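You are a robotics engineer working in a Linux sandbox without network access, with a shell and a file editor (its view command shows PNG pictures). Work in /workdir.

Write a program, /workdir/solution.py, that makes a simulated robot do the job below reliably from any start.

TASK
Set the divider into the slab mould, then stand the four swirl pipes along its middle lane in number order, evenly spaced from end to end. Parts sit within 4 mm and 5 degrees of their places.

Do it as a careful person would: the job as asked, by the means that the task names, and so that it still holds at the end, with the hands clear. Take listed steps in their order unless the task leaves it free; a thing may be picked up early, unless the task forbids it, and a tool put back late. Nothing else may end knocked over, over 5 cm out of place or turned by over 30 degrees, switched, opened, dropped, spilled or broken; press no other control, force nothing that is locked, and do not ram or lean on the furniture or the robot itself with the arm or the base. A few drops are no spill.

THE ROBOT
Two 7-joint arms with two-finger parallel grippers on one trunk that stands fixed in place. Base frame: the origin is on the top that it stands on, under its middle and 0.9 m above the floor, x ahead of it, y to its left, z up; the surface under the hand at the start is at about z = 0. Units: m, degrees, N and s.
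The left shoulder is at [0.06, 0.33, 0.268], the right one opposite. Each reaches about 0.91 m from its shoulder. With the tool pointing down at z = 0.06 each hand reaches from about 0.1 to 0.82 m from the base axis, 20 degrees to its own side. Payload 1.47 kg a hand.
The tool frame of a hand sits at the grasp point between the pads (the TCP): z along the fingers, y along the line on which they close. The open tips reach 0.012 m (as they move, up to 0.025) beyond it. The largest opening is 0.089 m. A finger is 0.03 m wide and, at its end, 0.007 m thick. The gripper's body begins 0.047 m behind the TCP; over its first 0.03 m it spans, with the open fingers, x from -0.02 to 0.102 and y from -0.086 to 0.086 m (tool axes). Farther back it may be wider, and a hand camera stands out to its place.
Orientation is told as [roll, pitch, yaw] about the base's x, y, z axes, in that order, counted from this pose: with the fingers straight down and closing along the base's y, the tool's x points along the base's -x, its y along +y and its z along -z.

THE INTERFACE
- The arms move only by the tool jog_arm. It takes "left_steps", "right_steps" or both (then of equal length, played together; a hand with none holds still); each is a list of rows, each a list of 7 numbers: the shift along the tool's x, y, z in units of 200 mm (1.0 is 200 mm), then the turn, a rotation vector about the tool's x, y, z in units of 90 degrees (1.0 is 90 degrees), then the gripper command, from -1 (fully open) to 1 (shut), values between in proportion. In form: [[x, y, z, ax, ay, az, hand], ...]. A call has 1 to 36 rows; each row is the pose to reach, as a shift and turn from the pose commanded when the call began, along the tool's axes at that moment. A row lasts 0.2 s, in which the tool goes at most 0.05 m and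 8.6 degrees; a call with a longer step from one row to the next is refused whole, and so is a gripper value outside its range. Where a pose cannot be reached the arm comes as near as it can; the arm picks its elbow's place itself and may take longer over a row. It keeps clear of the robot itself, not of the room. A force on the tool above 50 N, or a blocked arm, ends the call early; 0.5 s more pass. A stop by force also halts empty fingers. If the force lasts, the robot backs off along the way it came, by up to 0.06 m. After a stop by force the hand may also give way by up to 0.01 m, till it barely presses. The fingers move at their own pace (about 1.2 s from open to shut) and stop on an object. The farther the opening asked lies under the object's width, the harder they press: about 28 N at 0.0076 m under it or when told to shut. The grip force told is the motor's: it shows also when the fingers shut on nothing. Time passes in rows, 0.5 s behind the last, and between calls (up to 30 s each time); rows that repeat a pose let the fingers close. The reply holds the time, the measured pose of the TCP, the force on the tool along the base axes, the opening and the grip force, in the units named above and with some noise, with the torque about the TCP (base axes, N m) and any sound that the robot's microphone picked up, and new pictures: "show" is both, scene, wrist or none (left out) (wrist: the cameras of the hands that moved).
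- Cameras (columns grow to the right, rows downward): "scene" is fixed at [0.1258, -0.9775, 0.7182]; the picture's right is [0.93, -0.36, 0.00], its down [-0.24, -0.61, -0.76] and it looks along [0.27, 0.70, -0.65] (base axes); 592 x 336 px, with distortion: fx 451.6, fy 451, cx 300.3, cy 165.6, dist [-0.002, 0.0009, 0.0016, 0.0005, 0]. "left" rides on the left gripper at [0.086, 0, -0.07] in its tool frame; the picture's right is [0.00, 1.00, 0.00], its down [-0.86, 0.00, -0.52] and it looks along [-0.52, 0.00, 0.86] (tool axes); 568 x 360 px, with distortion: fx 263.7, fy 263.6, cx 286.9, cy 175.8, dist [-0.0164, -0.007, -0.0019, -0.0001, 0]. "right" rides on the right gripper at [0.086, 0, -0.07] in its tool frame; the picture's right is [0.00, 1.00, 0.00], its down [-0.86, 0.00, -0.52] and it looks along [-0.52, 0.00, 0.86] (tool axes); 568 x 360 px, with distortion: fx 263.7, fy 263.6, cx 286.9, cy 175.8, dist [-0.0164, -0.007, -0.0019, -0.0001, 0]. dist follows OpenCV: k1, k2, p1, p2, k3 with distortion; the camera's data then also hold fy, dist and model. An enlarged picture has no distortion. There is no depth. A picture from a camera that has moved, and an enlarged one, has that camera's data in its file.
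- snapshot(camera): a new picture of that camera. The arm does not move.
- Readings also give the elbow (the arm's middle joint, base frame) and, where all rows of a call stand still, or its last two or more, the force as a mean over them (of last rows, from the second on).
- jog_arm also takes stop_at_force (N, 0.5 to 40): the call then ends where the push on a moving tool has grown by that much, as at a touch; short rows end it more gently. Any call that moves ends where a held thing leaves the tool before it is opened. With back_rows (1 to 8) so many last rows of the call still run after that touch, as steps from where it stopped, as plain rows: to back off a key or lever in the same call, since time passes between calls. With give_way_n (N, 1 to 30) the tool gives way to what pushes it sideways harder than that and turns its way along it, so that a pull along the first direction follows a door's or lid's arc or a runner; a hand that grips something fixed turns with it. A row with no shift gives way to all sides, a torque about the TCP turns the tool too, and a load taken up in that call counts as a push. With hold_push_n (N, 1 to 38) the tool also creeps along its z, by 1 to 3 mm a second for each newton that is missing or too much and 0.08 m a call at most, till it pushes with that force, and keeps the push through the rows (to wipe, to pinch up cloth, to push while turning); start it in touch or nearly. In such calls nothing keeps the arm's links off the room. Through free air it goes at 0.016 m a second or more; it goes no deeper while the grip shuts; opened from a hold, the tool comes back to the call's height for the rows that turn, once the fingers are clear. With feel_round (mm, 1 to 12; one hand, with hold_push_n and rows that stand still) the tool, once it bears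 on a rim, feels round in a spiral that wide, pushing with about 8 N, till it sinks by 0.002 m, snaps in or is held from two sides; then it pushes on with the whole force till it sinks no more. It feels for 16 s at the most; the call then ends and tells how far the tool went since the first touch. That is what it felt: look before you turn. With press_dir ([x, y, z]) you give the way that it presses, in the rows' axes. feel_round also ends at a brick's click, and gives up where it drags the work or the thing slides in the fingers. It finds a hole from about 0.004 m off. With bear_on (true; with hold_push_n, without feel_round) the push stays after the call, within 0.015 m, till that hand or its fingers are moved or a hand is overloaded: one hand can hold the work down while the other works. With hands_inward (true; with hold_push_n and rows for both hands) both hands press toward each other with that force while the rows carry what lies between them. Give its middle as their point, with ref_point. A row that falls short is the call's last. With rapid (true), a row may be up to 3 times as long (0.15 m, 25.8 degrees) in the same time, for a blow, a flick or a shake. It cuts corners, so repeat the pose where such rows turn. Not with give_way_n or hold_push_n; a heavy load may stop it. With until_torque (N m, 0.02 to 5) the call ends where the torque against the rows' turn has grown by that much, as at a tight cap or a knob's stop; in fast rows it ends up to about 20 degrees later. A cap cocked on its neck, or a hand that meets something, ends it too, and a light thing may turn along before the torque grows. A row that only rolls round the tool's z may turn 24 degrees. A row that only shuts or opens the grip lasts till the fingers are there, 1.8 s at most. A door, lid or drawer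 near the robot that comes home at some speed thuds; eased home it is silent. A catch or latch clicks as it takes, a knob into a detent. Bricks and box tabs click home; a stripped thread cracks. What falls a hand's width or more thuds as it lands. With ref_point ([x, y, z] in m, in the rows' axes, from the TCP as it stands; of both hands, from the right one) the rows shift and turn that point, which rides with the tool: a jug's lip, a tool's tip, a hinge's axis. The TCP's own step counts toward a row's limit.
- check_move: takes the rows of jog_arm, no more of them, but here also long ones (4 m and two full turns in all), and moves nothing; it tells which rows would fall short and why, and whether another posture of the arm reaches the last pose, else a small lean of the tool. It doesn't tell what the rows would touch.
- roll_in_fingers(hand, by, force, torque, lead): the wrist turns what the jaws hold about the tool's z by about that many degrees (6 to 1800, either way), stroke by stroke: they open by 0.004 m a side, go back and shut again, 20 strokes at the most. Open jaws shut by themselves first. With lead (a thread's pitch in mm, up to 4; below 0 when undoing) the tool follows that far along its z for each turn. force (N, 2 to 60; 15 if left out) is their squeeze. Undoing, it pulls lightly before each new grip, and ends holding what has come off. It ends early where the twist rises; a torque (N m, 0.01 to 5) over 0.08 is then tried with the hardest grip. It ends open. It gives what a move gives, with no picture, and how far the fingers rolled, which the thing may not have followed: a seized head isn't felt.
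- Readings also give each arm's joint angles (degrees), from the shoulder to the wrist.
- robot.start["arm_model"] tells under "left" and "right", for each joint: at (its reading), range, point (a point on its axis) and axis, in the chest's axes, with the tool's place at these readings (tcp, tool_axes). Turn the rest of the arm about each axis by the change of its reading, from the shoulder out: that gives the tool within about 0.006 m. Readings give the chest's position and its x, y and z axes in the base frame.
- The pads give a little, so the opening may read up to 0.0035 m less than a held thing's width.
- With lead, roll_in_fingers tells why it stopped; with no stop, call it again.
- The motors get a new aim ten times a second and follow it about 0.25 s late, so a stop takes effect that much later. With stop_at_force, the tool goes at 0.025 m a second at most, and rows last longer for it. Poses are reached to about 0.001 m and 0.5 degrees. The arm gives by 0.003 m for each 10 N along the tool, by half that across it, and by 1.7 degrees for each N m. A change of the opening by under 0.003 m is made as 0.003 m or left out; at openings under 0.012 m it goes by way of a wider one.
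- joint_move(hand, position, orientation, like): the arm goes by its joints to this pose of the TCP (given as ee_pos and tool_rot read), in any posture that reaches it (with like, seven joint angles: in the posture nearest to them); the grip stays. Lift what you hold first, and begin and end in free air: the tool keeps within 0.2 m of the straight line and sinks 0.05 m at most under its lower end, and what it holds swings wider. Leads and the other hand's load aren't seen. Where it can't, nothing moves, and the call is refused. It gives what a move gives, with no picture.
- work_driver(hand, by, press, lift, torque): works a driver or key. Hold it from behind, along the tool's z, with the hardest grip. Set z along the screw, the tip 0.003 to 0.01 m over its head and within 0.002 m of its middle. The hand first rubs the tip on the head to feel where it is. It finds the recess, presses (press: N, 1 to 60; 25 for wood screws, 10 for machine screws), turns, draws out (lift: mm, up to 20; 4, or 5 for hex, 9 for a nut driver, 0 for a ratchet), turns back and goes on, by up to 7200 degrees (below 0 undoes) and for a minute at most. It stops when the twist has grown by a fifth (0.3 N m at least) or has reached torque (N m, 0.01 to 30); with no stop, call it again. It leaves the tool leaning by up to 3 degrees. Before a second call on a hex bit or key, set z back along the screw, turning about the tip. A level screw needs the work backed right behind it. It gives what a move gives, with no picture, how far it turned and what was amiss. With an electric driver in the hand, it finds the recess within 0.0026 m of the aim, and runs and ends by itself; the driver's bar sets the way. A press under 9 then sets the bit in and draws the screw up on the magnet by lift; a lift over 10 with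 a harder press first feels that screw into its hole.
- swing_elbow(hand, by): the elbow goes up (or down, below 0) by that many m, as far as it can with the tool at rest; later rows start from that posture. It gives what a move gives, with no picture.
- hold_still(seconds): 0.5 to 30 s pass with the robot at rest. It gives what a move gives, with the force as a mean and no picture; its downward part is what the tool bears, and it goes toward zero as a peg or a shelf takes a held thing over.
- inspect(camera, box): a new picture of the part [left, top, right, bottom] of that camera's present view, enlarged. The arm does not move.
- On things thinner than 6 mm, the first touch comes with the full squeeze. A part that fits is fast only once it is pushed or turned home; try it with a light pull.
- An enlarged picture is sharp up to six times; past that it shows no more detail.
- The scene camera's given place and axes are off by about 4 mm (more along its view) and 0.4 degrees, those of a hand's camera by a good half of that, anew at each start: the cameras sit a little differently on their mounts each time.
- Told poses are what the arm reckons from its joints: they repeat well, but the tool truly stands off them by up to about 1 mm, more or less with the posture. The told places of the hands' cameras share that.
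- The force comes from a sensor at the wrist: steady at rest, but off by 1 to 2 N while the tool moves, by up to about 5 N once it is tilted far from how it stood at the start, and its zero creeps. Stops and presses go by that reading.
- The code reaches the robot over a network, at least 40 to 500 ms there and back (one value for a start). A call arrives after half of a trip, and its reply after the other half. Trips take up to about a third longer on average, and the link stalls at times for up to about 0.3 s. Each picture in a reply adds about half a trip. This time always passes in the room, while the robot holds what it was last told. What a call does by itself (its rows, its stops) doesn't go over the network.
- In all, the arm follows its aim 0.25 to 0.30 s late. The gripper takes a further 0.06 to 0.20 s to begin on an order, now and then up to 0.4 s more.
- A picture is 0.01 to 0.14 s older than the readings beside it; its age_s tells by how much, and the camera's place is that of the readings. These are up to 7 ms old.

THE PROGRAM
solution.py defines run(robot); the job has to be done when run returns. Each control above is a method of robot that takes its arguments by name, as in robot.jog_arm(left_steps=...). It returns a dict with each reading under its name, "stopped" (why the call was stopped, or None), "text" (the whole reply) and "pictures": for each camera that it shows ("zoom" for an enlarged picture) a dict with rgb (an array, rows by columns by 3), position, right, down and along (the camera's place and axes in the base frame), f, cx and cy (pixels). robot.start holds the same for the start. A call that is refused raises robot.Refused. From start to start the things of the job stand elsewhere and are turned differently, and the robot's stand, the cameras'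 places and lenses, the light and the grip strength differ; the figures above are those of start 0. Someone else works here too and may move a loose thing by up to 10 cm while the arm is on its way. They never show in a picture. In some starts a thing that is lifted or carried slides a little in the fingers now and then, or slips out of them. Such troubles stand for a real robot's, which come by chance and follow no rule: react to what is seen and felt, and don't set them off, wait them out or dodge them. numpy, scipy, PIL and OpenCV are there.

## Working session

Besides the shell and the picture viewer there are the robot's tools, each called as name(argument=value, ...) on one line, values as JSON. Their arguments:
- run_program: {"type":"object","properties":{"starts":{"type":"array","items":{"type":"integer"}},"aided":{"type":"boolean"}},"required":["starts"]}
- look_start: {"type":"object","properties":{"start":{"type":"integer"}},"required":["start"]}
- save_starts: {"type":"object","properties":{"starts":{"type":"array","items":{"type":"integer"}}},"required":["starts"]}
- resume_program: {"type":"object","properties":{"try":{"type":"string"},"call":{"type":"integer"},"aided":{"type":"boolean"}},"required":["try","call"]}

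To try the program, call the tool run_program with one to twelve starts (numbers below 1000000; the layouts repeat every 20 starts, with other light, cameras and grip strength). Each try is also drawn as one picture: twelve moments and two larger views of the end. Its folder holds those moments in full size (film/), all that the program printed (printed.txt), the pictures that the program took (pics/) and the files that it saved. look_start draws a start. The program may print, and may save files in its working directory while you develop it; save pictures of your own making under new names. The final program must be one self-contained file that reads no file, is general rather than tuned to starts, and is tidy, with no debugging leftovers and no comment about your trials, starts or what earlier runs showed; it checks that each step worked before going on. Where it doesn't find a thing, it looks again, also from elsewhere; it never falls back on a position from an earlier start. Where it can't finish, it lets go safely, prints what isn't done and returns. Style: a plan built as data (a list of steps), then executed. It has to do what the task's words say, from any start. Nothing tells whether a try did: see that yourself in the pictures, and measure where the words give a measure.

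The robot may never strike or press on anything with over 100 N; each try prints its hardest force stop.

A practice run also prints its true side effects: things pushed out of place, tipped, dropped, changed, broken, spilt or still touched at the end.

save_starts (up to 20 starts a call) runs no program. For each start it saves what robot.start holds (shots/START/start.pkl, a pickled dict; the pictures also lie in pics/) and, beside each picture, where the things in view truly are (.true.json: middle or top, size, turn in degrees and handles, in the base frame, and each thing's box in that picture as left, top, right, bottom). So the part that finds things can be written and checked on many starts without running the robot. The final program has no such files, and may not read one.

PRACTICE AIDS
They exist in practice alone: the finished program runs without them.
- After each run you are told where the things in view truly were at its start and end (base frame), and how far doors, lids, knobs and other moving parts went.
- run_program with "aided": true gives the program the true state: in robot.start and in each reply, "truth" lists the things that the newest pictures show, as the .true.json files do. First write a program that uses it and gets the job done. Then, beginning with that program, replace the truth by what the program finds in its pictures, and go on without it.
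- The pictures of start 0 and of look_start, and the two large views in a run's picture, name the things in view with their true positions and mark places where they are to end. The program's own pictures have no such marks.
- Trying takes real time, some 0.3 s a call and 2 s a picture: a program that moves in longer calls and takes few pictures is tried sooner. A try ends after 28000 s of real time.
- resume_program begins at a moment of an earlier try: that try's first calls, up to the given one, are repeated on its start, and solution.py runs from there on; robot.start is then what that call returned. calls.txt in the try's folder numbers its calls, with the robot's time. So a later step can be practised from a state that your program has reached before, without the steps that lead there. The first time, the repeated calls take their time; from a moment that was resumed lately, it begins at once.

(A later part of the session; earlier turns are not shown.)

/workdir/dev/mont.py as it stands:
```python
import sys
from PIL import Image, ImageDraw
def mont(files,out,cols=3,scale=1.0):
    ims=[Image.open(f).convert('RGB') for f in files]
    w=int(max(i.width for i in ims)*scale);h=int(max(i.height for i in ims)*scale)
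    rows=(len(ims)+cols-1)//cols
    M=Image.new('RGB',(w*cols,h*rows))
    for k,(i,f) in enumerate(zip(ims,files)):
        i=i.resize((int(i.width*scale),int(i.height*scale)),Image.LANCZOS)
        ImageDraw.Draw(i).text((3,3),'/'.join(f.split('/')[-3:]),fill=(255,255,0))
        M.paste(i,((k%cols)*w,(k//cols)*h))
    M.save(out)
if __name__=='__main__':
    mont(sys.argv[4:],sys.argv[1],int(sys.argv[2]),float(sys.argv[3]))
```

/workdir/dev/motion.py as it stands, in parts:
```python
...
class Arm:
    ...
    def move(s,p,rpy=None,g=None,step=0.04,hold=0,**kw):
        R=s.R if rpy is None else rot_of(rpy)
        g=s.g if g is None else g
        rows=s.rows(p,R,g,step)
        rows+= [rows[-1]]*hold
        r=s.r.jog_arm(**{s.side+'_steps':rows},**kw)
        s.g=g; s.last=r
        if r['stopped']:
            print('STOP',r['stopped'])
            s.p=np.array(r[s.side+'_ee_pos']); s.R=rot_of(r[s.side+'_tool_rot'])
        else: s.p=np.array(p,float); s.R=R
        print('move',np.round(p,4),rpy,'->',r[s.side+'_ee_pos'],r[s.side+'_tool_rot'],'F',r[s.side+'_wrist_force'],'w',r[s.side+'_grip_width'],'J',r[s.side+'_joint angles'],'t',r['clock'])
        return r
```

View /workdir/runs/005_start0/film.png

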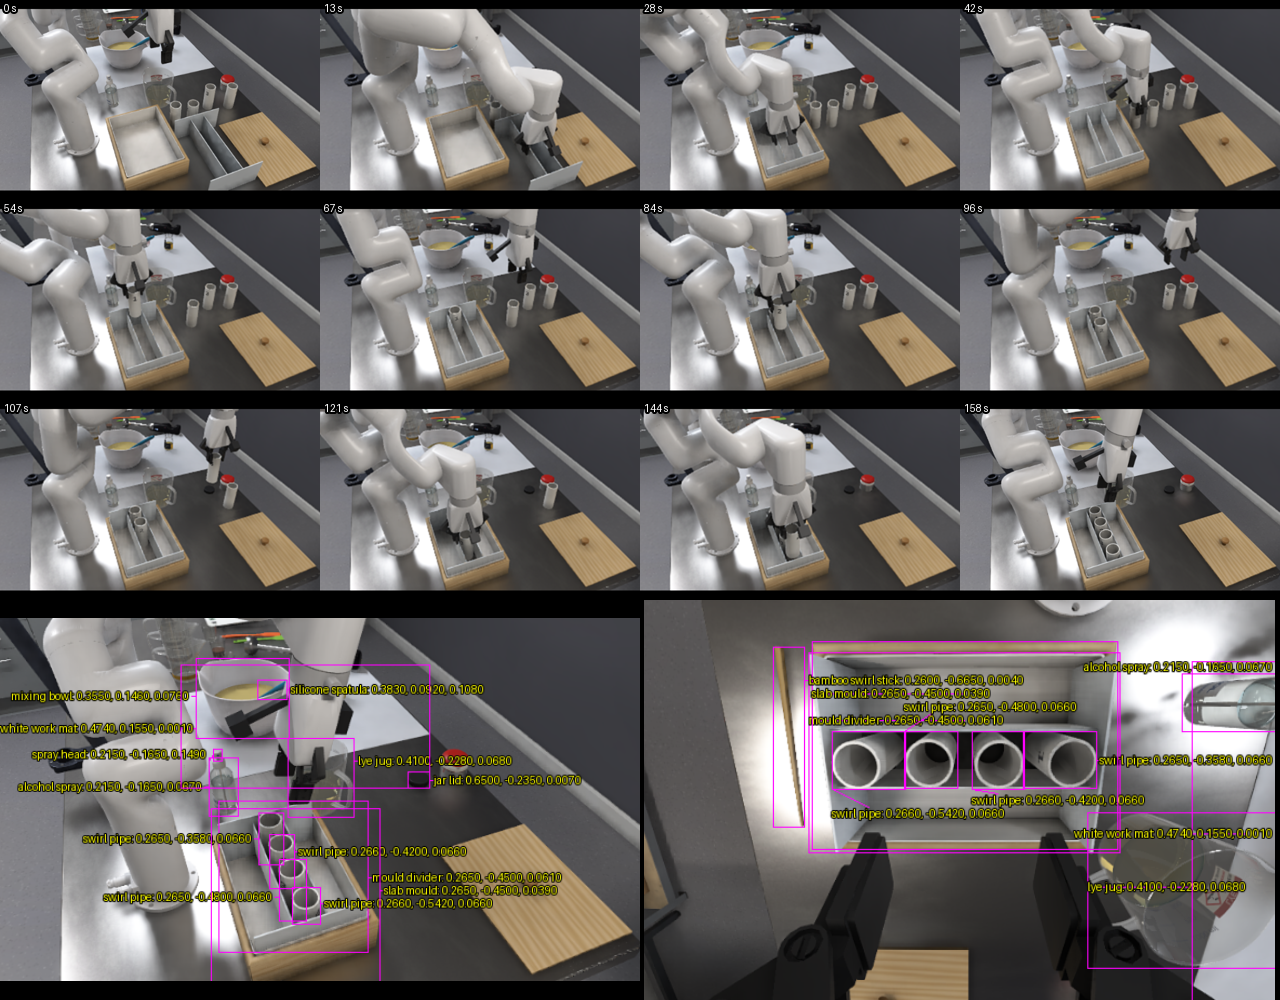

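View /tmp/m.png

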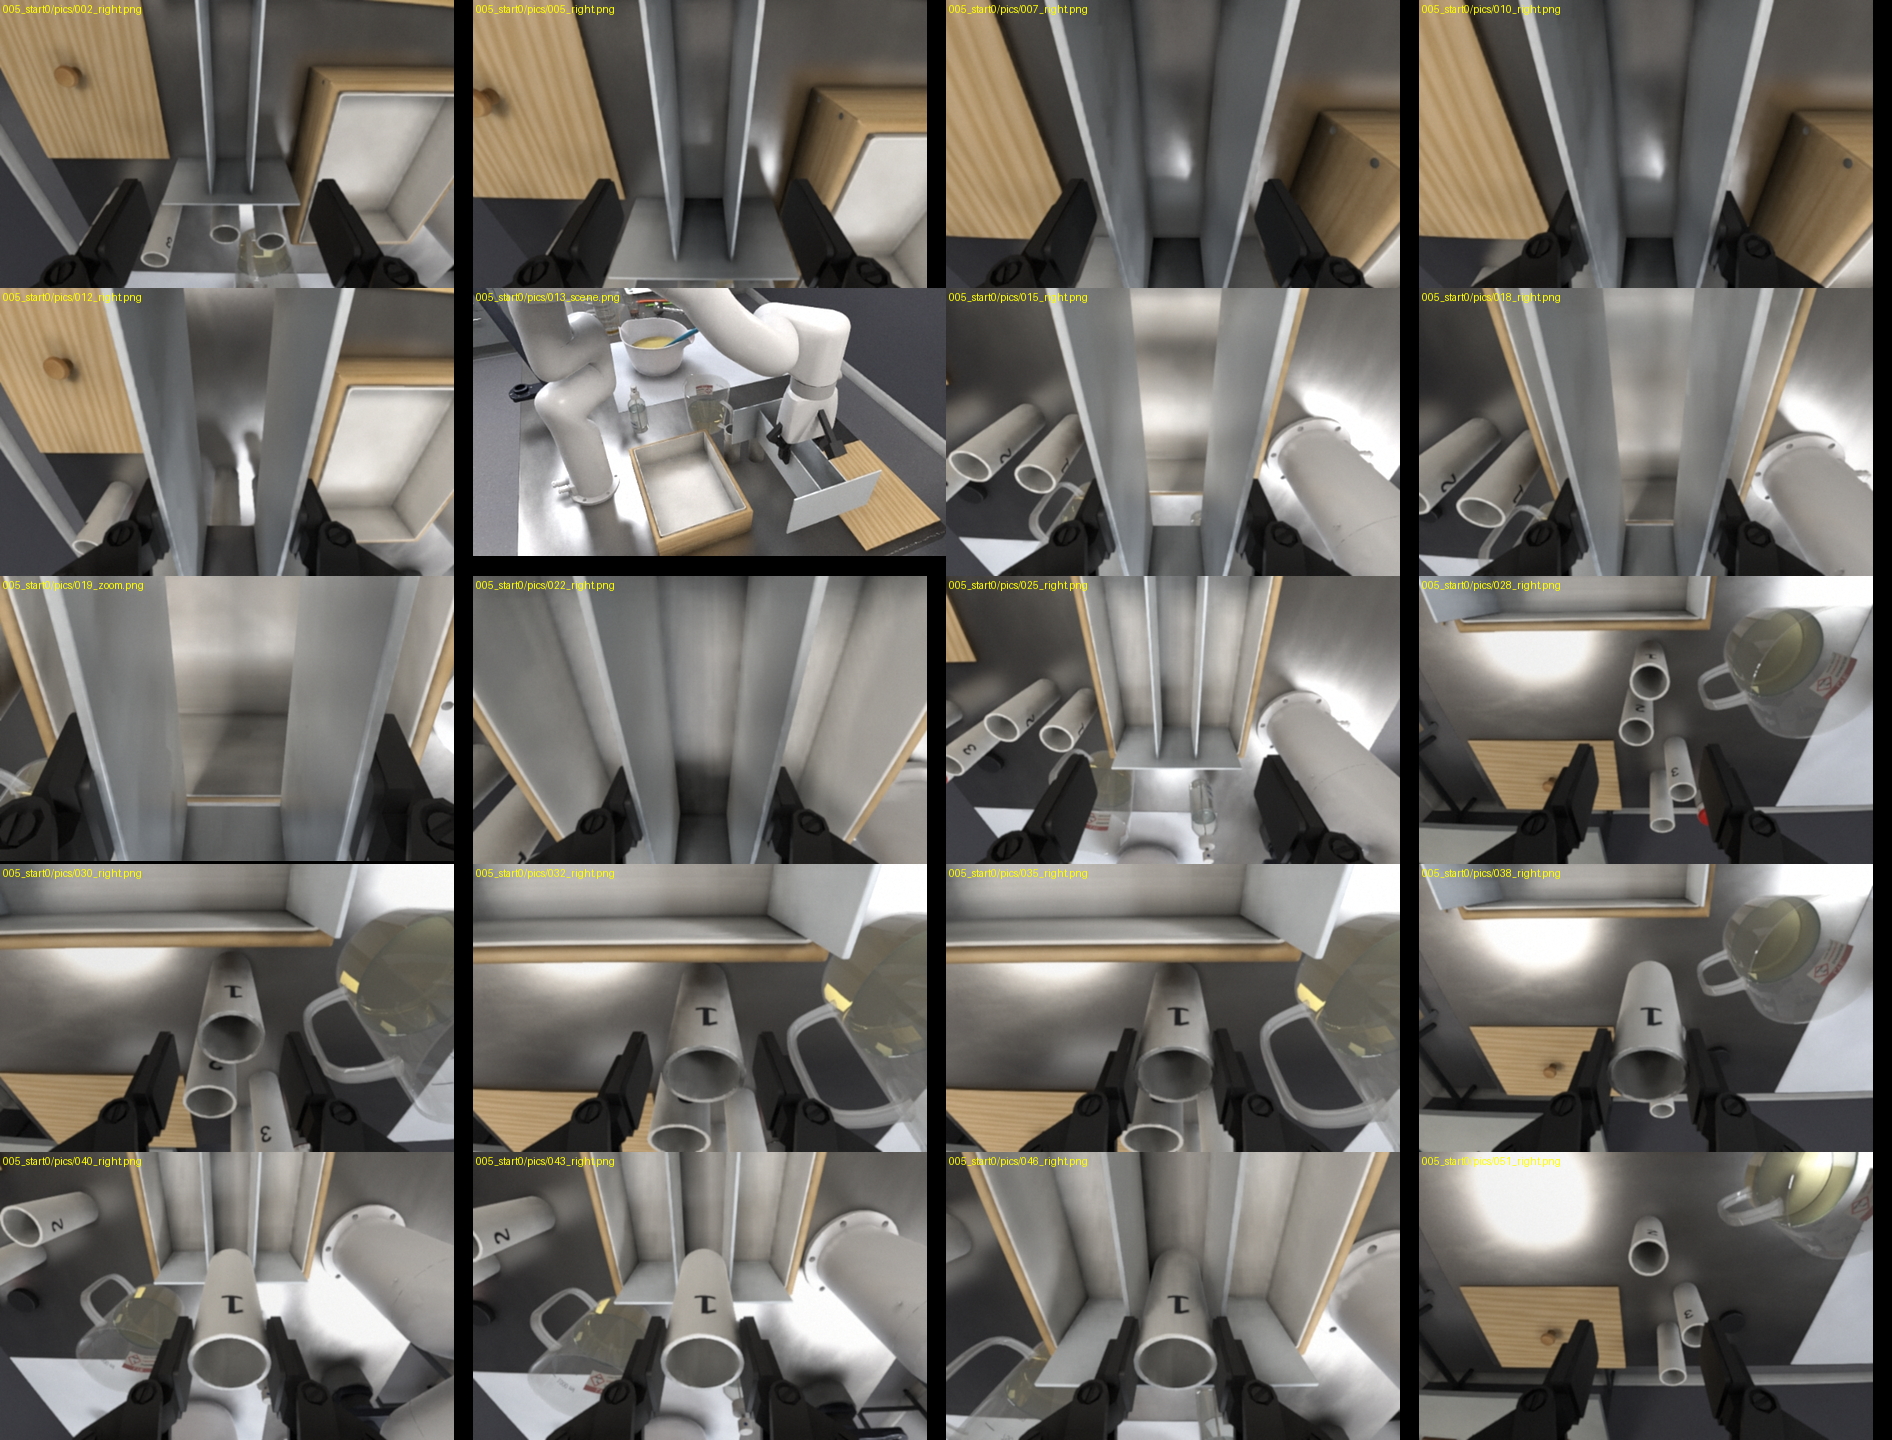

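```bash
cd /workdir; cat dev/motion.py | grep -v "print('move'" > solution.py; cat >> solution.py <<'E'
def grip(w): return float(np.clip(1-2*w/0.089,-1,1))
def run(robot):
    a=Arm(robot)
    log=[]
    def see(name,near,tag):
        r=robot.snapshot(camera='right'); log.append((tag,r))
        c=[t for t in r['truth'] if t['name']==name]
        if not c: print(tag,'not seen'); return None
        t=min(c,key=lambda t:np.linalg.norm(np.array(t['centre'])-near))
        d=np.array(t['centre'])-near
        if np.abs(d).max()>0.0022 or t['tilt']>1: print(tag,'t',r['clock'],'off',np.round(d*1000),'tilt',t['tilt'],'yaw',t['yaw'],'w',r['right_grip_width'])
        return np.array(t['centre'])
    def mv(*x,**k):
        r=a.move(*x,**k)
        if r['stopped'] and 'as much as' not in r['stopped']: print(r['clock'],r['right_ee_pos'],r['right_grip_width'],r['text'].split('chest axes')[-1][50:])
        return r
    T=robot.start['truth']
    D=np.array([t for t in T if t['name']=='mould divider'][0]['centre']); M=np.array([t for t in T if t['name']=='slab mould'][0]['centre'])
    P=[np.array(p) for p in sorted([t['centre'] for t in T if t['name']=='swirl pipe'])]
    try:
        for z in (0.22,0.14,0.14):
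            mv([D[0],D[1],z],[0,0,90],hold=2); D=see('mould divider',D,'div hover %.2f'%z)
        mv([D[0],D[1],0.072],hold=2,stop_at_force=6)
        mv(a.p,g=1,hold=3)
        mv([D[0],D[1],0.202],hold=3,step=0.02); see('mould divider',a.p-[0,0,.022],'div lift')
        mv([M[0],M[1],0.202],hold=2,step=0.03); d=see('mould divider',a.p-[0,0,.022],'div carry')
        M=see('slab mould',M,'mould'); o=d-a.p
        mv([M[0]-o[0],M[1]-o[1],0.159],hold=2,step=0.02); see('mould divider',a.p+o,'div low')
        r=mv([a.p[0],a.p[1],0.072],stop_at_force=5,step=0.02)
        mv(a.p,g=-1,hold=3)
        mv([M[0],M[1],0.25]); see('mould divider',[M[0],M[1],.061],'div end')
        for k,p in enumerate(P):
            for z in (0.25,0.14,0.14):
                mv([p[0],p[1],z],[0,0,90],g=grip(0.052),hold=1); p=see('swirl pipe',p,'pipe%d hover %.2f'%(k,z))
            r=mv([p[0],p[1],0.112],stop_at_force=4,hold=1)
            if r['stopped']: print('touch',k,r['right_ee_pos'])
            mv(a.p,g=1,hold=2)
            mv([p[0],p[1],0.255],step=0.03,hold=2); see('swirl pipe',a.p-[0,0,.057],'pipe%d lift'%k)
            y=M[1]+(1.5-k)*0.06125
            mv([M[0],y,0.255],[0,0,90],step=0.03,hold=2); see('swirl pipe',a.p-[0,0,.057],'pipe%d carry'%k)
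            mv([M[0],y,0.215],step=0.03,hold=2)
            r=mv([M[0],y,0.112],stop_at_force=4)
            mv(a.p,g=grip(0.055),hold=3)
            mv([M[0],y,0.25],step=0.03); see('swirl pipe',[M[0],y,.066],'pipe%d end'%k)
    except Exception as e: print('EXC',repr(e))
    pickle.dump(log,open('log.pkl','wb'))
E
sed -i "s/            print('STOP',r\['stopped'\])/            if 'as much as' not in r['stopped']: print('STOP',r['stopped'])/" solution.py
```

```text
(no output)
```

run_program(starts=[1,2,3,4,5,6,7,8,9,10,11,12], aided=true)

```text
start 1: the program ran to its end; ended at 108 s after 65 calls; force stops 0; side effects: pipe is still touched; picture: runs/006_start1/film.png
truly, at the start (base frame, m): mould divider middle [0.522, -0.565, 0.05], turned -90.0 degrees; swirl pipe middle [0.471, -0.38, 0.055], turned -96.0 degrees; swirl pipe middle [0.534, -0.389, 0.055], turned -100.0 degrees; swirl pipe middle [0.597, -0.302, 0.055], turned -87.0 degrees; swirl pipe middle [0.666, -0.304, 0.055], turned 74.0 degrees; spray head middle [0.265, -0.165, 0.149], slid to -0.0 (shut 0.0, open 0.007); slab mould middle [0.315, -0.45, 0.039], turned -90.0 degrees; silicone spatula middle [0.433, 0.092, 0.108], turned 130.0 degrees; alcohol spray middle [0.265, -0.165, 0.067], turned -90.0 degrees; lye jug middle [0.46, -0.228, 0.068], turned 110.0 degrees; bamboo swirl stick middle [0.31, -0.665, 0.004], turned -2.0 degrees; mixing bowl middle [0.405, 0.146, 0.076], turned -41.0 degrees; white work mat middle [0.525, 0.155, 0.001], turned -91.0 degrees
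truly, at the end (base frame, m): mould divider middle [0.315, -0.45, 0.061], turned -90.0 degrees; swirl pipe middle [0.315, -0.358, 0.066], turned -96.0 degrees; swirl pipe middle [0.315, -0.419, 0.066], turned -95.0 degrees; swirl pipe middle [0.315, -0.48, 0.195], turned -89.0 degrees; swirl pipe middle [0.666, -0.304, 0.055], turned 74.0 degrees; slab mould middle [0.315, -0.45, 0.039], turned -90.0 degrees; spray head middle [0.265, -0.165, 0.149], slid to -0.0 (shut 0.0, open 0.007); silicone spatula middle [0.433, 0.092, 0.108], turned 130.0 degrees; alcohol spray middle [0.265, -0.165, 0.067], turned -90.0 degrees; lye jug middle [0.46, -0.228, 0.068], turned 110.0 degrees; bamboo swirl stick middle [0.31, -0.665, 0.004], turned -2.0 degrees; mixing bowl middle [0.405, 0.146, 0.076], turned -41.0 degrees; white work mat middle [0.525, 0.155, 0.001], turned -91.0 degrees
truly, parts that move: spray head slides from 0 (shut) to 7 (open) mm: -0 at the start, -0 to -0 on the way, -0 at the end; dial turns from 0 (shut) to 355 (open) degrees: 0 at the start, 0 to 0 on the way, 0 at the end
EXC KeyError('clock')

start 2: the program ran to its end; ended at 62 s after 46 calls; force stops 0; side effects: none; picture: runs/006_start2/film.png
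truly, at the start (base frame, m): mould divider middle [0.472, -0.565, 0.05], turned -90.0 degrees; swirl pipe middle [0.419, -0.369, 0.055], turned -112.0 degrees; swirl pipe middle [0.487, -0.362, 0.055], turned -93.0 degrees; swirl pipe middle [0.55, -0.246, 0.055], turned -114.0 degrees; swirl pipe middle [0.619, -0.388, 0.055], turned -81.0 degrees; spray head middle [0.215, -0.165, 0.149], slid to -0.0 (shut 0.0, open 0.007); silicone spatula middle [0.383, 0.092, 0.108], turned 130.0 degrees; lye jug middle [0.41, -0.228, 0.068], turned 110.0 degrees; alcohol spray middle [0.215, -0.165, 0.067], turned -90.0 degrees; slab mould middle [0.265, -0.45, 0.039], turned -90.0 degrees; mixing bowl middle [0.355, 0.146, 0.076], turned -41.0 degrees; bamboo swirl stick middle [0.26, -0.665, 0.004], turned -2.0 degrees; white work mat middle [0.475, 0.155, 0.001], turned -91.0 degrees
truly, at the end (base frame, m): mould divider middle [0.265, -0.45, 0.061], turned -90.0 degrees; swirl pipe middle [0.266, -0.358, 0.066], turned -112.0 degrees; swirl pipe middle [0.499, -0.362, 0.056], turned -93.0 degrees; swirl pipe middle [0.55, -0.246, 0.055], turned -114.0 degrees; swirl pipe middle [0.619, -0.388, 0.055], turned -81.0 degrees; lye jug middle [0.41, -0.228, 0.068], turned 110.0 degrees; spray head middle [0.215, -0.165, 0.149], slid to -0.0 (shut 0.0, open 0.007); silicone spatula middle [0.383, 0.092, 0.108], turned 130.0 degrees; jar lid middle [0.65, -0.235, 0.007], turned -90.0 degrees; slab mould middle [0.265, -0.45, 0.039], turned -90.0 degrees; alcohol spray middle [0.215, -0.165, 0.067], turned -90.0 degrees; dial middle [0.735, -0.245, 0.048], turned to 0.0 degrees (shut 0.0, open 355.0); mixing bowl middle [0.355, 0.146, 0.076], turned -41.0 degrees; kitchen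 timer middle [0.735, -0.245, 0.017], turned -80.0 degrees; mould lid middle [0.678, -0.585, 0.016], turned -90.0 degrees; white work mat middle [0.475, 0.155, 0.001], turned -91.0 degrees
truly, parts that move: spray head slides from 0 (shut) to 7 (open) mm: -0 at the start, -0 to -0 on the way, -0 at the end; dial turns from 0 (shut) to 355 (open) degrees: 0 at the start, 0 to 0 on the way, 0 at the end
STOP stopped in row 6 (right hand): the held thing left the tool; the commanded pose is now the measured one
62.2 [0.486, -0.3613, 0.2547] 0.0125 0]]
stopped in row 6 (right hand): the held thing left the tool; the commanded pose is now the measured one
EXC KeyError('clock')

start 3: the program ran to its end; ended at 164 s after 87 calls; force stops 0; side effects: none; picture: runs/006_start3/film.png
truly, at the start (base frame, m): mould divider middle [0.472, -0.615, 0.05], turned -90.0 degrees; swirl pipe middle [0.415, -0.422, 0.055], turned -69.0 degrees; swirl pipe middle [0.51, -0.443, 0.055], turned -89.0 degrees; swirl pipe middle [0.553, -0.362, 0.055], turned -165.0 degrees; swirl pipe middle [0.576, -0.287, 0.055], turned -20.0 degrees; silicone spatula middle [0.383, 0.042, 0.108], turned 130.0 degrees; spray head middle [0.215, -0.215, 0.149], slid to -0.0 (shut 0.0, open 0.007); mixing bowl middle [0.355, 0.096, 0.076], turned -41.0 degrees; lye jug middle [0.41, -0.278, 0.068], turned 110.0 degrees; alcohol spray middle [0.215, -0.215, 0.067], turned -90.0 degrees; white work mat middle [0.475, 0.105, 0.001], turned -91.0 degrees; slab mould middle [0.265, -0.5, 0.039], turned -90.0 degrees; fragrance jar middle [0.622, 0.14, 0.046], turned -78.0 degrees; bamboo swirl stick middle [0.26, -0.715, 0.004], turned -2.0 degrees; jar lid middle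 [0.65, -0.285, 0.007], turned -90.0 degrees
truly, at the end (base frame, m): mould divider middle [0.265, -0.5, 0.061], turned -90.0 degrees; swirl pipe middle [0.264, -0.409, 0.066], turned -69.0 degrees; swirl pipe middle [0.265, -0.471, 0.066], turned -89.0 degrees; swirl pipe middle [0.265, -0.529, 0.066], turned -165.0 degrees; swirl pipe middle [0.264, -0.591, 0.066], turned -19.0 degrees; silicone spatula middle [0.383, 0.042, 0.108], turned 130.0 degrees; slab mould middle [0.265, -0.5, 0.039], turned -90.0 degrees; spray head middle [0.215, -0.215, 0.149], slid to -0.0 (shut 0.0, open 0.007); bamboo swirl stick middle [0.26, -0.715, 0.004], turned -2.0 degrees; mixing bowl middle [0.355, 0.096, 0.076], turned -41.0 degrees; lye jug middle [0.41, -0.278, 0.068], turned 110.0 degrees; alcohol spray middle [0.215, -0.215, 0.067], turned -90.0 degrees; white work mat middle [0.475, 0.105, 0.001], turned -91.0 degrees; fragrance jar middle [0.622, 0.14, 0.046], turned -78.0 degrees; jar lid middle [0.65, -0.285, 0.007], turned -90.0 degrees
truly, parts that move: spray head slides from 0 (shut) to 7 (open) mm: -0 at the start, -0 to -0 on the way, -0 at the end; dial turns from 0 (shut) to 355 (open) degrees: 0 at the start, 0 to 0 on the way, 0 at the end

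start 4: the program ran to its end; ended at 15 s after 10 calls; force stops 0; side effects: none; picture: runs/006_start4/film.png
truly, at the start (base frame, m): mould divider middle [0.472, -0.565, 0.05], turned -90.0 degrees; swirl pipe middle [0.41, -0.397, 0.055], turned -74.0 degrees; swirl pipe middle [0.505, -0.382, 0.055], turned -102.0 degrees; swirl pipe middle [0.561, -0.293, 0.055], turned 72.0 degrees; swirl pipe middle [0.692, -0.396, 0.055], turned 138.0 degrees; silicone spatula middle [0.383, 0.092, 0.108], turned 130.0 degrees; spray head middle [0.215, -0.165, 0.149], slid to -0.0 (shut 0.0, open 0.007); lye jug middle [0.41, -0.228, 0.068], turned 110.0 degrees; mixing bowl middle [0.355, 0.146, 0.076], turned -41.0 degrees; alcohol spray middle [0.215, -0.165, 0.067], turned -90.0 degrees; slab mould middle [0.265, -0.45, 0.039], turned -90.0 degrees; white work mat middle [0.474, 0.155, 0.001], turned -90.0 degrees; fragrance jar middle [0.622, 0.19, 0.046], turned -78.0 degrees
truly, at the end (base frame, m): mould divider middle [0.461, -0.565, 0.05], turned -91.0 degrees; swirl pipe middle [0.41, -0.397, 0.055], turned -74.0 degrees; swirl pipe middle [0.505, -0.382, 0.055], turned -102.0 degrees; swirl pipe middle [0.561, -0.293, 0.055], turned 72.0 degrees; swirl pipe middle [0.692, -0.396, 0.055], turned 138.0 degrees; mould lid middle [0.678, -0.585, 0.016], turned -90.0 degrees; silicone spatula middle [0.383, 0.092, 0.108], turned 130.0 degrees; slab mould middle [0.265, -0.45, 0.039], turned -90.0 degrees; spray head middle [0.215, -0.165, 0.149], slid to -0.0 (shut 0.0, open 0.007); bamboo swirl stick middle [0.26, -0.665, 0.004], turned -2.0 degrees; lye jug middle [0.41, -0.228, 0.068], turned 110.0 degrees; mixing bowl middle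 [0.355, 0.146, 0.076], turned -41.0 degrees; alcohol spray middle [0.215, -0.165, 0.067], turned -90.0 degrees; white work mat middle [0.474, 0.155, 0.001], turned -90.0 degrees; jar lid middle [0.65, -0.235, 0.007], turned -90.0 degrees; dial middle [0.735, -0.245, 0.048], turned to 0.0 degrees (shut 0.0, open 355.0)
truly, parts that move: spray head slides from 0 (shut) to 7 (open) mm: -0 at the start, -0 to -0 on the way, -0 at the end; dial turns from 0 (shut) to 355 (open) degrees: 0 at the start, 0 to 0 on the way, 0 at the end
STOP stopped in row 5 (right hand): the held thing left the tool; the commanded pose is now the measured one
14.5 [0.4717, -0.5647, 0.161] 0.0 0]]
stopped in row 5 (right hand): the held thing left the tool; the commanded pose is now the measured one
EXC KeyError('clock')

start 5: the program ran to its end; ended at 146 s after 87 calls; force stops 0; side effects: none; picture: runs/006_start5/film.png
truly, at the start (base frame, m): mould divider middle [0.472, -0.565, 0.05], turned -90.0 degrees; swirl pipe middle [0.414, -0.391, 0.055], turned -83.0 degrees; swirl pipe middle [0.538, -0.384, 0.055], turned -89.0 degrees; swirl pipe middle [0.558, -0.294, 0.055], turned 83.0 degrees; swirl pipe middle [0.709, -0.376, 0.055], turned 3.0 degrees; spray head middle [0.215, -0.165, 0.149], slid to -0.0 (shut 0.0, open 0.007); silicone spatula middle [0.383, 0.092, 0.108], turned 130.0 degrees; slab mould middle [0.265, -0.45, 0.039], turned -90.0 degrees; lye jug middle [0.41, -0.228, 0.068], turned 110.0 degrees; alcohol spray middle [0.215, -0.165, 0.067], turned -90.0 degrees; mixing bowl middle [0.355, 0.146, 0.076], turned -41.0 degrees; bamboo swirl stick middle [0.26, -0.665, 0.004], turned -2.0 degrees; mould lid middle [0.678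, -0.585, 0.016], turned -90.0 degrees; white work mat middle [0.474, 0.155, 0.001], turned -90.0 degrees; jar lid middle [0.65, -0.235, 0.007], turned -90.0 degrees; dial middle [0.735, -0.245, 0.048], turned to 0.0 degrees (shut 0.0, open 355.0)
truly, at the end (base frame, m): mould divider middle [0.265, -0.45, 0.061], turned -90.0 degrees; swirl pipe middle [0.264, -0.359, 0.066], turned -83.0 degrees; swirl pipe middle [0.265, -0.42, 0.066], turned -89.0 degrees; swirl pipe middle [0.264, -0.481, 0.066], turned 83.0 degrees; swirl pipe middle [0.265, -0.543, 0.066], turned 3.0 degrees; slab mould middle [0.265, -0.45, 0.039], turned -90.0 degrees; spray head middle [0.215, -0.165, 0.149], slid to -0.0 (shut 0.0, open 0.007); silicone spatula middle [0.383, 0.092, 0.108], turned 130.0 degrees; bamboo swirl stick middle [0.26, -0.665, 0.004], turned -2.0 degrees; lye jug middle [0.41, -0.228, 0.068], turned 110.0 degrees; alcohol spray middle [0.215, -0.165, 0.067], turned -90.0 degrees; mixing bowl middle [0.355, 0.146, 0.076], turned -41.0 degrees; white work mat middle [0.474, 0.155, 0.001], turned -90.0 degrees; jar lid middle [0.65, -0.235, 0.007], turned -90.0 degrees
truly, parts that move: spray head slides from 0 (shut) to 7 (open) mm: -0 at the start, -0 to -0 on the way, -0 at the end; dial turns from 0 (shut) to 355 (open) degrees: 0 at the start, 0 to 0 on the way, 0 at the end

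start 6: the program ran to its end; ended at 152 s after 87 calls; force stops 0; side effects: none; picture: runs/006_start6/film.png
truly, at the start (base frame, m): mould divider middle [0.522, -0.565, 0.05], turned -90.0 degrees; swirl pipe middle [0.468, -0.382, 0.055], turned -105.0 degrees; swirl pipe middle [0.537, -0.362, 0.055], turned -93.0 degrees; swirl pipe middle [0.612, -0.298, 0.055], turned -97.0 degrees; swirl pipe middle [0.704, -0.38, 0.055], turned 129.0 degrees; spray head middle [0.265, -0.165, 0.149], slid to -0.0 (shut 0.0, open 0.007); silicone spatula middle [0.433, 0.092, 0.108], turned 130.0 degrees; alcohol spray middle [0.265, -0.165, 0.067], turned -90.0 degrees; lye jug middle [0.46, -0.228, 0.068], turned 110.0 degrees; mixing bowl middle [0.405, 0.146, 0.076], turned -41.0 degrees; slab mould middle [0.315, -0.45, 0.039], turned -90.0 degrees; white work mat middle [0.524, 0.155, 0.001], turned -90.0 degrees; bamboo swirl stick middle [0.31, -0.665, 0.004], turned -2.0 degrees
truly, at the end (base frame, m): mould divider middle [0.315, -0.451, 0.061], turned -90.0 degrees; swirl pipe middle [0.315, -0.357, 0.066], turned -105.0 degrees; swirl pipe middle [0.315, -0.42, 0.066], turned -92.0 degrees; swirl pipe middle [0.314, -0.479, 0.066], turned -97.0 degrees; swirl pipe middle [0.316, -0.543, 0.066], turned 129.0 degrees; slab mould middle [0.315, -0.45, 0.039], turned -90.0 degrees; silicone spatula middle [0.433, 0.092, 0.108], turned 130.0 degrees; bamboo swirl stick middle [0.31, -0.665, 0.004], turned -2.0 degrees; alcohol spray middle [0.265, -0.165, 0.067], turned -90.0 degrees; lye jug middle [0.46, -0.228, 0.068], turned 110.0 degrees; mixing bowl middle [0.405, 0.146, 0.076], turned -41.0 degrees; white work mat middle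 [0.524, 0.155, 0.001], turned -90.0 degrees
truly, parts that move: spray head slides from 0 (shut) to 7 (open) mm: -0 at the start, -0 to -0 on the way, -0 at the end; dial turns from 0 (shut) to 355 (open) degrees: 0 at the start, 0 to 0 on the way, 0 at the end

start 7: the program ran to its end; ended at 145 s after 87 calls; force stops 0; side effects: none; picture: runs/006_start7/film.png
truly, at the start (base frame, m): mould divider middle [0.472, -0.565, 0.05], turned -90.0 degrees; swirl pipe middle [0.424, -0.382, 0.055], turned -92.0 degrees; swirl pipe middle [0.498, -0.401, 0.055], turned -84.0 degrees; swirl pipe middle [0.559, -0.242, 0.055], turned -61.0 degrees; swirl pipe middle [0.711, -0.373, 0.055], turned -153.0 degrees; silicone spatula middle [0.383, 0.092, 0.108], turned 130.0 degrees; slab mould middle [0.265, -0.45, 0.039], turned -90.0 degrees; spray head middle [0.215, -0.165, 0.149], slid to -0.0 (shut 0.0, open 0.007); lye jug middle [0.41, -0.228, 0.068], turned 110.0 degrees; mixing bowl middle [0.355, 0.146, 0.076], turned -41.0 degrees; bamboo swirl stick middle [0.26, -0.665, 0.004], turned -2.0 degrees; white work mat middle [0.475, 0.155, 0.001], turned -91.0 degrees; alcohol spray middle [0.215, -0.165, 0.067], turned -90.0 degrees; fragrance jar middle [0.622, 0.19, 0.046], turned -78.0 degrees; mould lid middle [0.678, -0.585, 0.016], turned -90.0 degrees; jar lid middle [0.65, -0.235, 0.007], turned -90.0 degrees
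truly, at the end (base frame, m): mould divider middle [0.266, -0.45, 0.061], turned -90.0 degrees; swirl pipe middle [0.265, -0.358, 0.066], turned -92.0 degrees; swirl pipe middle [0.265, -0.419, 0.066], turned -84.0 degrees; swirl pipe middle [0.265, -0.482, 0.066], turned -62.0 degrees; swirl pipe middle [0.265, -0.542, 0.066], turned -153.0 degrees; slab mould middle [0.265, -0.45, 0.039], turned -90.0 degrees; silicone spatula middle [0.383, 0.092, 0.108], turned 130.0 degrees; bamboo swirl stick middle [0.26, -0.665, 0.004], turned -2.0 degrees; spray head middle [0.215, -0.165, 0.149], slid to -0.0 (shut 0.0, open 0.007); lye jug middle [0.41, -0.228, 0.068], turned 110.0 degrees; mixing bowl middle [0.355, 0.146, 0.076], turned -41.0 degrees; white work mat middle [0.475, 0.155, 0.001], turned -91.0 degrees; alcohol spray middle [0.215, -0.165, 0.067], turned -90.0 degrees; fragrance jar middle [0.622, 0.19, 0.046], turned -78.0 degrees; jar lid middle [0.65, -0.235, 0.007], turned -90.0 degrees
truly, parts that move: spray head slides from 0 (shut) to 7 (open) mm: -0 at the start, -0 to -0 on the way, -0 at the end; dial turns from 0 (shut) to 355 (open) degrees: 0 at the start, 0 to 0 on the way, 0 at the end

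start 8: the program ran to its end; ended at 105 s after 65 calls; force stops 0; side effects: pipe is still touched; picture: runs/006_start8/film.png
truly, at the start (base frame, m): mould divider middle [0.472, -0.565, 0.05], turned -90.0 degrees; swirl pipe middle [0.42, -0.355, 0.055], turned -97.0 degrees; swirl pipe middle [0.487, -0.398, 0.055], turned -87.0 degrees; swirl pipe middle [0.547, -0.294, 0.055], turned -55.0 degrees; swirl pipe middle [0.663, -0.361, 0.055], turned 25.0 degrees; spray head middle [0.215, -0.165, 0.149], slid to -0.0 (shut 0.0, open 0.007); silicone spatula middle [0.383, 0.092, 0.108], turned 130.0 degrees; alcohol spray middle [0.215, -0.165, 0.067], turned -90.0 degrees; mixing bowl middle [0.355, 0.146, 0.076], turned -41.0 degrees; slab mould middle [0.265, -0.45, 0.039], turned -90.0 degrees; lye jug middle [0.41, -0.228, 0.068], turned 110.0 degrees; bamboo swirl stick middle [0.26, -0.665, 0.004], turned -2.0 degrees; white work mat middle [0.475, 0.155, 0.001], turned -91.0 degrees
truly, at the end (base frame, m): mould divider middle [0.265, -0.451, 0.061], turned -90.0 degrees; swirl pipe middle [0.265, -0.36, 0.066], turned -97.0 degrees; swirl pipe middle [0.264, -0.42, 0.066], turned -89.0 degrees; swirl pipe middle [0.265, -0.478, 0.198], turned -63.0 degrees; swirl pipe middle [0.663, -0.361, 0.055], turned 25.0 degrees; slab mould middle [0.265, -0.45, 0.039], turned -90.0 degrees; spray head middle [0.215, -0.165, 0.149], slid to -0.0 (shut 0.0, open 0.007); silicone spatula middle [0.383, 0.092, 0.108], turned 130.0 degrees; bamboo swirl stick middle [0.26, -0.665, 0.004], turned -2.0 degrees; alcohol spray middle [0.215, -0.165, 0.067], turned -90.0 degrees; lye jug middle [0.41, -0.228, 0.068], turned 110.0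 degrees; mixing bowl middle [0.355, 0.146, 0.076], turned -41.0 degrees; white work mat middle [0.475, 0.155, 0.001], turned -91.0 degrees
truly, parts that move: spray head slides from 0 (shut) to 7 (open) mm: -0 at the start, -0 to -0 on the way, -0 at the end; dial turns from 0 (shut) to 355 (open) degrees: 0 at the start, 0 to 0 on the way, 0 at the end
EXC KeyError('clock')

start 9: the program ran to its end; ended at 137 s after 87 calls; force stops 0; side effects: none; picture: runs/006_start9/film.png
truly, at the start (base frame, m): mould divider middle [0.472, -0.565, 0.05], turned -90.0 degrees; swirl pipe middle [0.419, -0.349, 0.055], turned -96.0 degrees; swirl pipe middle [0.486, -0.394, 0.055], turned -93.0 degrees; swirl pipe middle [0.555, -0.336, 0.055], turned -67.0 degrees; swirl pipe middle [0.653, -0.362, 0.055], turned 52.0 degrees; silicone spatula middle [0.383, 0.092, 0.108], turned 130.0 degrees; mixing bowl middle [0.355, 0.146, 0.076], turned -41.0 degrees; lye jug middle [0.41, -0.228, 0.068], turned 110.0 degrees; spray head middle [0.215, -0.165, 0.149], slid to -0.0 (shut 0.0, open 0.007); white work mat middle [0.474, 0.155, 0.001], turned -90.0 degrees; slab mould middle [0.265, -0.45, 0.039], turned -90.0 degrees; fragrance jar middle [0.622, 0.19, 0.046], turned -78.0 degrees; alcohol spray middle [0.215, -0.165, 0.067], turned -90.0 degrees; jar lid middle [0.65, -0.235, 0.007], turned -90.0 degrees; bamboo swirl stick middle [0.26, -0.665, 0.004], turned -2.0 degrees; dial middle [0.735, -0.245, 0.048], turned to 0.0 degrees (shut 0.0, open 355.0)
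truly, at the end (base frame, m): mould divider middle [0.265, -0.451, 0.061], turned -90.0 degrees; swirl pipe middle [0.265, -0.358, 0.066], turned -95.0 degrees; swirl pipe middle [0.265, -0.421, 0.066], turned -93.0 degrees; swirl pipe middle [0.264, -0.481, 0.066], turned -67.0 degrees; swirl pipe middle [0.265, -0.542, 0.066], turned 57.0 degrees; slab mould middle [0.265, -0.45, 0.039], turned -90.0 degrees; silicone spatula middle [0.383, 0.092, 0.108], turned 130.0 degrees; bamboo swirl stick middle [0.26, -0.665, 0.004], turned -2.0 degrees; mixing bowl middle [0.355, 0.146, 0.076], turned -41.0 degrees; lye jug middle [0.41, -0.228, 0.068], turned 110.0 degrees; spray head middle [0.215, -0.165, 0.149], slid to -0.0 (shut 0.0, open 0.007); white work mat middle [0.474, 0.155, 0.001], turned -90.0 degrees; fragrance jar middle [0.622, 0.19, 0.046], turned -78.0 degrees; alcohol spray middle [0.215, -0.165, 0.067], turned -90.0 degrees; jar lid middle [0.65, -0.235, 0.007], turned -90.0 degrees; dial middle [0.735, -0.245, 0.048], turned to 0.0 degrees (shut 0.0, open 355.0)
truly, parts that move: spray head slides from 0 (shut) to 7 (open) mm: -0 at the start, -0 to -0 on the way, -0 at the end; dial turns from 0 (shut) to 355 (open) degrees: 0 at the start, 0 to 0 on the way, 0 at the end

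start 10: the program ran to its end; ended at 147 s after 87 calls; force stops 0; side effects: none; picture: runs/006_start10/film.png
truly, at the start (base frame, m): mould divider middle [0.472, -0.565, 0.05], turned -90.0 degrees; swirl pipe middle [0.426, -0.375, 0.055], turned -92.0 degrees; swirl pipe middle [0.487, -0.362, 0.055], turned -93.0 degrees; swirl pipe middle [0.562, -0.304, 0.055], turned -103.0 degrees; swirl pipe middle [0.58, -0.214, 0.055], turned -140.0 degrees; silicone spatula middle [0.383, 0.092, 0.108], turned 130.0 degrees; lye jug middle [0.41, -0.228, 0.068], turned 110.0 degrees; mixing bowl middle [0.355, 0.146, 0.076], turned -41.0 degrees; spray head middle [0.215, -0.165, 0.149], slid to -0.0 (shut 0.0, open 0.007); white work mat middle [0.475, 0.155, 0.001], turned -91.0 degrees; fragrance jar middle [0.622, 0.19, 0.046], turned -78.0 degrees; alcohol spray middle [0.215, -0.165, 0.067], turned -90.0 degrees; slab mould middle [0.265, -0.45, 0.039], turned -90.0 degrees; jar lid middle [0.65, -0.235, 0.007], turned -90.0 degrees; bamboo swirl stick middle [0.26, -0.665, 0.004], turned -2.0 degrees; dial middle [0.735, -0.245, 0.048], turned to 0.0 degrees (shut 0.0, open 355.0)
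truly, at the end (base frame, m): mould divider middle [0.265, -0.45, 0.061], turned -90.0 degrees; swirl pipe middle [0.265, -0.359, 0.066], turned -92.0 degrees; swirl pipe middle [0.265, -0.42, 0.066], turned -93.0 degrees; swirl pipe middle [0.264, -0.481, 0.066], turned -103.0 degrees; swirl pipe middle [0.265, -0.541, 0.066], turned -140.0 degrees; silicone spatula middle [0.383, 0.092, 0.108], turned 130.0 degrees; slab mould middle [0.265, -0.45, 0.039], turned -90.0 degrees; bamboo swirl stick middle [0.26, -0.665, 0.004], turned -2.0 degrees; lye jug middle [0.41, -0.228, 0.068], turned 110.0 degrees; mixing bowl middle [0.355, 0.146, 0.076], turned -41.0 degrees; spray head middle [0.215, -0.165, 0.149], slid to -0.0 (shut 0.0, open 0.007); white work mat middle [0.475, 0.155, 0.001], turned -91.0 degrees; fragrance jar middle [0.622, 0.19, 0.046], turned -78.0 degrees; alcohol spray middle [0.215, -0.165, 0.067], turned -90.0 degrees; jar lid middle [0.65, -0.235, 0.007], turned -90.0 degrees; dial middle [0.735, -0.245, 0.048], turned to 0.0 degrees (shut 0.0, open 355.0)
truly, parts that move: spray head slides from 0 (shut) to 7 (open) mm: -0 at the start, -0 to -0 on the way, -0 at the end; dial turns from 0 (shut) to 355 (open) degrees: 0 at the start, 0 to 0 on the way, 0 at the end

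start 11: the program ran to its end; ended at 138 s after 87 calls; force stops 0; side effects: none; picture: runs/006_start11/film.png
truly, at the start (base frame, m): mould divider middle [0.522, -0.615, 0.05], turned -90.0 degrees; swirl pipe middle [0.348, -0.298, 0.055], turned -73.0 degrees; swirl pipe middle [0.463, -0.439, 0.055], turned -92.0 degrees; swirl pipe middle [0.625, -0.432, 0.055], turned -80.0 degrees; swirl pipe middle [0.615, -0.258, 0.055], turned 133.0 degrees; silicone spatula middle [0.433, 0.042, 0.108], turned 130.0 degrees; spray head middle [0.265, -0.215, 0.149], slid to -0.0 (shut 0.0, open 0.007); slab mould middle [0.315, -0.5, 0.039], turned -90.0 degrees; mixing bowl middle [0.405, 0.096, 0.076], turned -41.0 degrees; alcohol spray middle [0.265, -0.215, 0.067], turned -90.0 degrees; lye jug middle [0.46, -0.278, 0.068], turned 110.0 degrees; bamboo swirl stick middle [0.31, -0.715, 0.004], turned -2.0 degrees; white work mat middle [0.525, 0.105, 0.001], turned -91.0 degrees; fragrance jar middle [0.672, 0.14, 0.046], turned -78.0 degrees
truly, at the end (base frame, m): mould divider middle [0.316, -0.501, 0.061], turned -90.0 degrees; swirl pipe middle [0.315, -0.408, 0.066], turned -72.0 degrees; swirl pipe middle [0.315, -0.47, 0.066], turned -90.0 degrees; swirl pipe middle [0.315, -0.593, 0.066], turned -80.0 degrees; swirl pipe middle [0.315, -0.531, 0.066], turned 133.0 degrees; silicone spatula middle [0.433, 0.042, 0.108], turned 130.0 degrees; slab mould middle [0.315, -0.5, 0.039], turned -90.0 degrees; bamboo swirl stick middle [0.31, -0.715, 0.004], turned -2.0 degrees; spray head middle [0.265, -0.215, 0.149], slid to -0.0 (shut 0.0, open 0.007); mixing bowl middle [0.405, 0.096, 0.076], turned -41.0 degrees;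 alcohol spray middle [0.265, -0.215, 0.067], turned -90.0 degrees; lye jug middle [0.46, -0.278, 0.068], turned 110.0 degrees; white work mat middle [0.525, 0.105, 0.001], turned -91.0 degrees; fragrance jar middle [0.672, 0.14, 0.046], turned -78.0 degrees
truly, parts that move: spray head slides from 0 (shut) to 7 (open) mm: -0 at the start, -0 to -0 on the way, -0 at the end; dial turns from 0 (shut) to 355 (open) degrees: 0 at the start, 0 to 0 on the way, 0 at the end

start 12: the program ran to its end; ended at 142 s after 87 calls; force stops 0; side effects: none; picture: runs/006_start12/film.png
truly, at the start (base frame, m): mould divider middle [0.472, -0.615, 0.05], turned -90.0 degrees; swirl pipe middle [0.417, -0.41, 0.055], turned -105.0 degrees; swirl pipe middle [0.489, -0.429, 0.055], turned -176.0 degrees; swirl pipe middle [0.549, -0.4, 0.055], turned -84.0 degrees; swirl pipe middle [0.57, -0.297, 0.055], turned -93.0 degrees; silicone spatula middle [0.383, 0.042, 0.108], turned 130.0 degrees; spray head middle [0.215, -0.215, 0.149], slid to -0.0 (shut 0.0, open 0.007); lye jug middle [0.41, -0.278, 0.068], turned 110.0 degrees; mixing bowl middle [0.355, 0.096, 0.076], turned -41.0 degrees; slab mould middle [0.265, -0.5, 0.039], turned -90.0 degrees; alcohol spray middle [0.215, -0.215, 0.067], turned -90.0 degrees; white work mat middle [0.475, 0.105, 0.001], turned -91.0 degrees; jar lid middle [0.65, -0.285, 0.007], turned -90.0 degrees
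truly, at the end (base frame, m): mould divider middle [0.264, -0.501, 0.061], turned -90.0 degrees; swirl pipe middle [0.265, -0.408, 0.066], turned -106.0 degrees; swirl pipe middle [0.266, -0.469, 0.066], turned -176.0 degrees; swirl pipe middle [0.265, -0.531, 0.066], turned -84.0 degrees; swirl pipe middle [0.265, -0.591, 0.066], turned -93.0 degrees; slab mould middle [0.265, -0.5, 0.039], turned -90.0 degrees; bamboo swirl stick middle [0.26, -0.715, 0.004], turned -2.0 degrees; silicone spatula middle [0.383, 0.042, 0.108], turned 130.0 degrees; spray head middle [0.215, -0.215, 0.149], slid to -0.0 (shut 0.0, open 0.007); mixing bowl middle [0.355, 0.096, 0.076], turned -41.0 degrees; alcohol spray middle [0.215, -0.215, 0.067], turned -90.0 degrees; lye jug middle [0.41, -0.278, 0.068], turned 110.0 degrees; white work mat middle [0.475, 0.105, 0.001], turned -91.0 degrees
truly, parts that move: spray head slides from 0 (shut) to 7 (open) mm: -0 at the start, -0 to -0 on the way, -0 at the end; dial turns from 0 (shut) to 355 (open) degrees: 0 at the start, 0 to 0 on the way, 0 at the end
```

```bash
cd /workdir; python3 - <<'E'
import pickle,numpy as np
for s in (1,2,4,8):
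    L=pickle.load(open(f'runs/006_start{s}/log.pkl','rb'))
    print(s,[k for k in L[-1][1].keys()])
    for tag,r in L[-2:]:
        print(s,tag,[(t['centre'],t['yaw'],t['tilt']) for t in r['truth'] if t['name'] in('swirl pipe','mould divider')])
E
tail -4 runs/006_start2/calls.txt; python3 dev/mont.py /tmp/m.png 4 0.8 $(for s in 1 2 4 8; do ls runs/006_start$s/pics/*.png | tail -2; done)
```

```text
1 ['stopped', 'text', 'taken', 'truth', 'pictures']
1 pipe2 lift [([0.315, -0.45, 0.061], -90.0, 0), ([0.315, -0.358, 0.066], -96.0, 0), ([0.315, -0.419, 0.066], -95.0, 0), ([0.596, -0.303, 0.198], -87.0, 0), ([0.666, -0.304, 0.055], 74.0, 0)]
1 pipe2 carry [([0.315, -0.45, 0.061], -90.0, 0), ([0.315, -0.358, 0.066], -96.0, 0), ([0.315, -0.419, 0.066], -95.0, 0), ([0.314, -0.48, 0.195], -89.0, 0), ([0.666, -0.304, 0.055], 74.0, 0)]
2 ['stopped', 'text', 'taken', 'truth', 'pictures']
2 pipe1 hover 0.14 [([0.265, -0.45, 0.061], -90.0, 0), ([0.266, -0.358, 0.066], -112.0, 0), ([0.487, -0.362, 0.055], -93.0, 0), ([0.55, -0.246, 0.055], -114.0, 0), ([0.619, -0.388, 0.055], -81.0, 0)]
2 pipe1 lift [([0.265, -0.45, 0.061], -90.0, 0), ([0.266, -0.358, 0.066], -112.0, 0), ([0.503, -0.362, 0.059], -93.0, 4), ([0.55, -0.246, 0.055], -114.0, 0), ([0.619, -0.388, 0.055], -81.0, 0)]
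4 ['stopped', 'text', 'taken', 'truth', 'pictures']
4 div hover 0.14 [([0.472, -0.565, 0.05], -90.0, 0), ([0.41, -0.397, 0.055], -74.0, 0), ([0.505, -0.382, 0.055], -102.0, 0), ([0.561, -0.293, 0.055], 72.0, 0), ([0.692, -0.396, 0.055], 138.0, 0)]
4 div lift [([0.461, -0.565, 0.05], -91.0, 0), ([0.41, -0.397, 0.055], -74.0, 0), ([0.505, -0.382, 0.055], -102.0, 0), ([0.561, -0.293, 0.055], 72.0, 0), ([0.692, -0.396, 0.055], 138.0, 0)]
8 ['stopped', 'text', 'taken', 'truth', 'pictures']
8 pipe2 lift [([0.265, -0.451, 0.061], -90.0, 0), ([0.265, -0.36, 0.066], -97.0, 0), ([0.264, -0.42, 0.066], -89.0, 0), ([0.547, -0.294, 0.198], -61.0, 0), ([0.663, -0.361, 0.055], 25.0, 0)]
8 pipe2 carry [([0.265, -0.451, 0.061], -90.0, 0), ([0.265, -0.36, 0.066], -97.0, 0), ([0.264, -0.42, 0.066], -89.0, 0), ([0.265, -0.478, 0.198], -63.0, 0), ([0.663, -0.361, 0.055], 25.0, 0)]
43 58.7 s jog_arm
44 60.6 s jog_arm
45 62.2 s jog_arm
46 62.4 s snapshot
```

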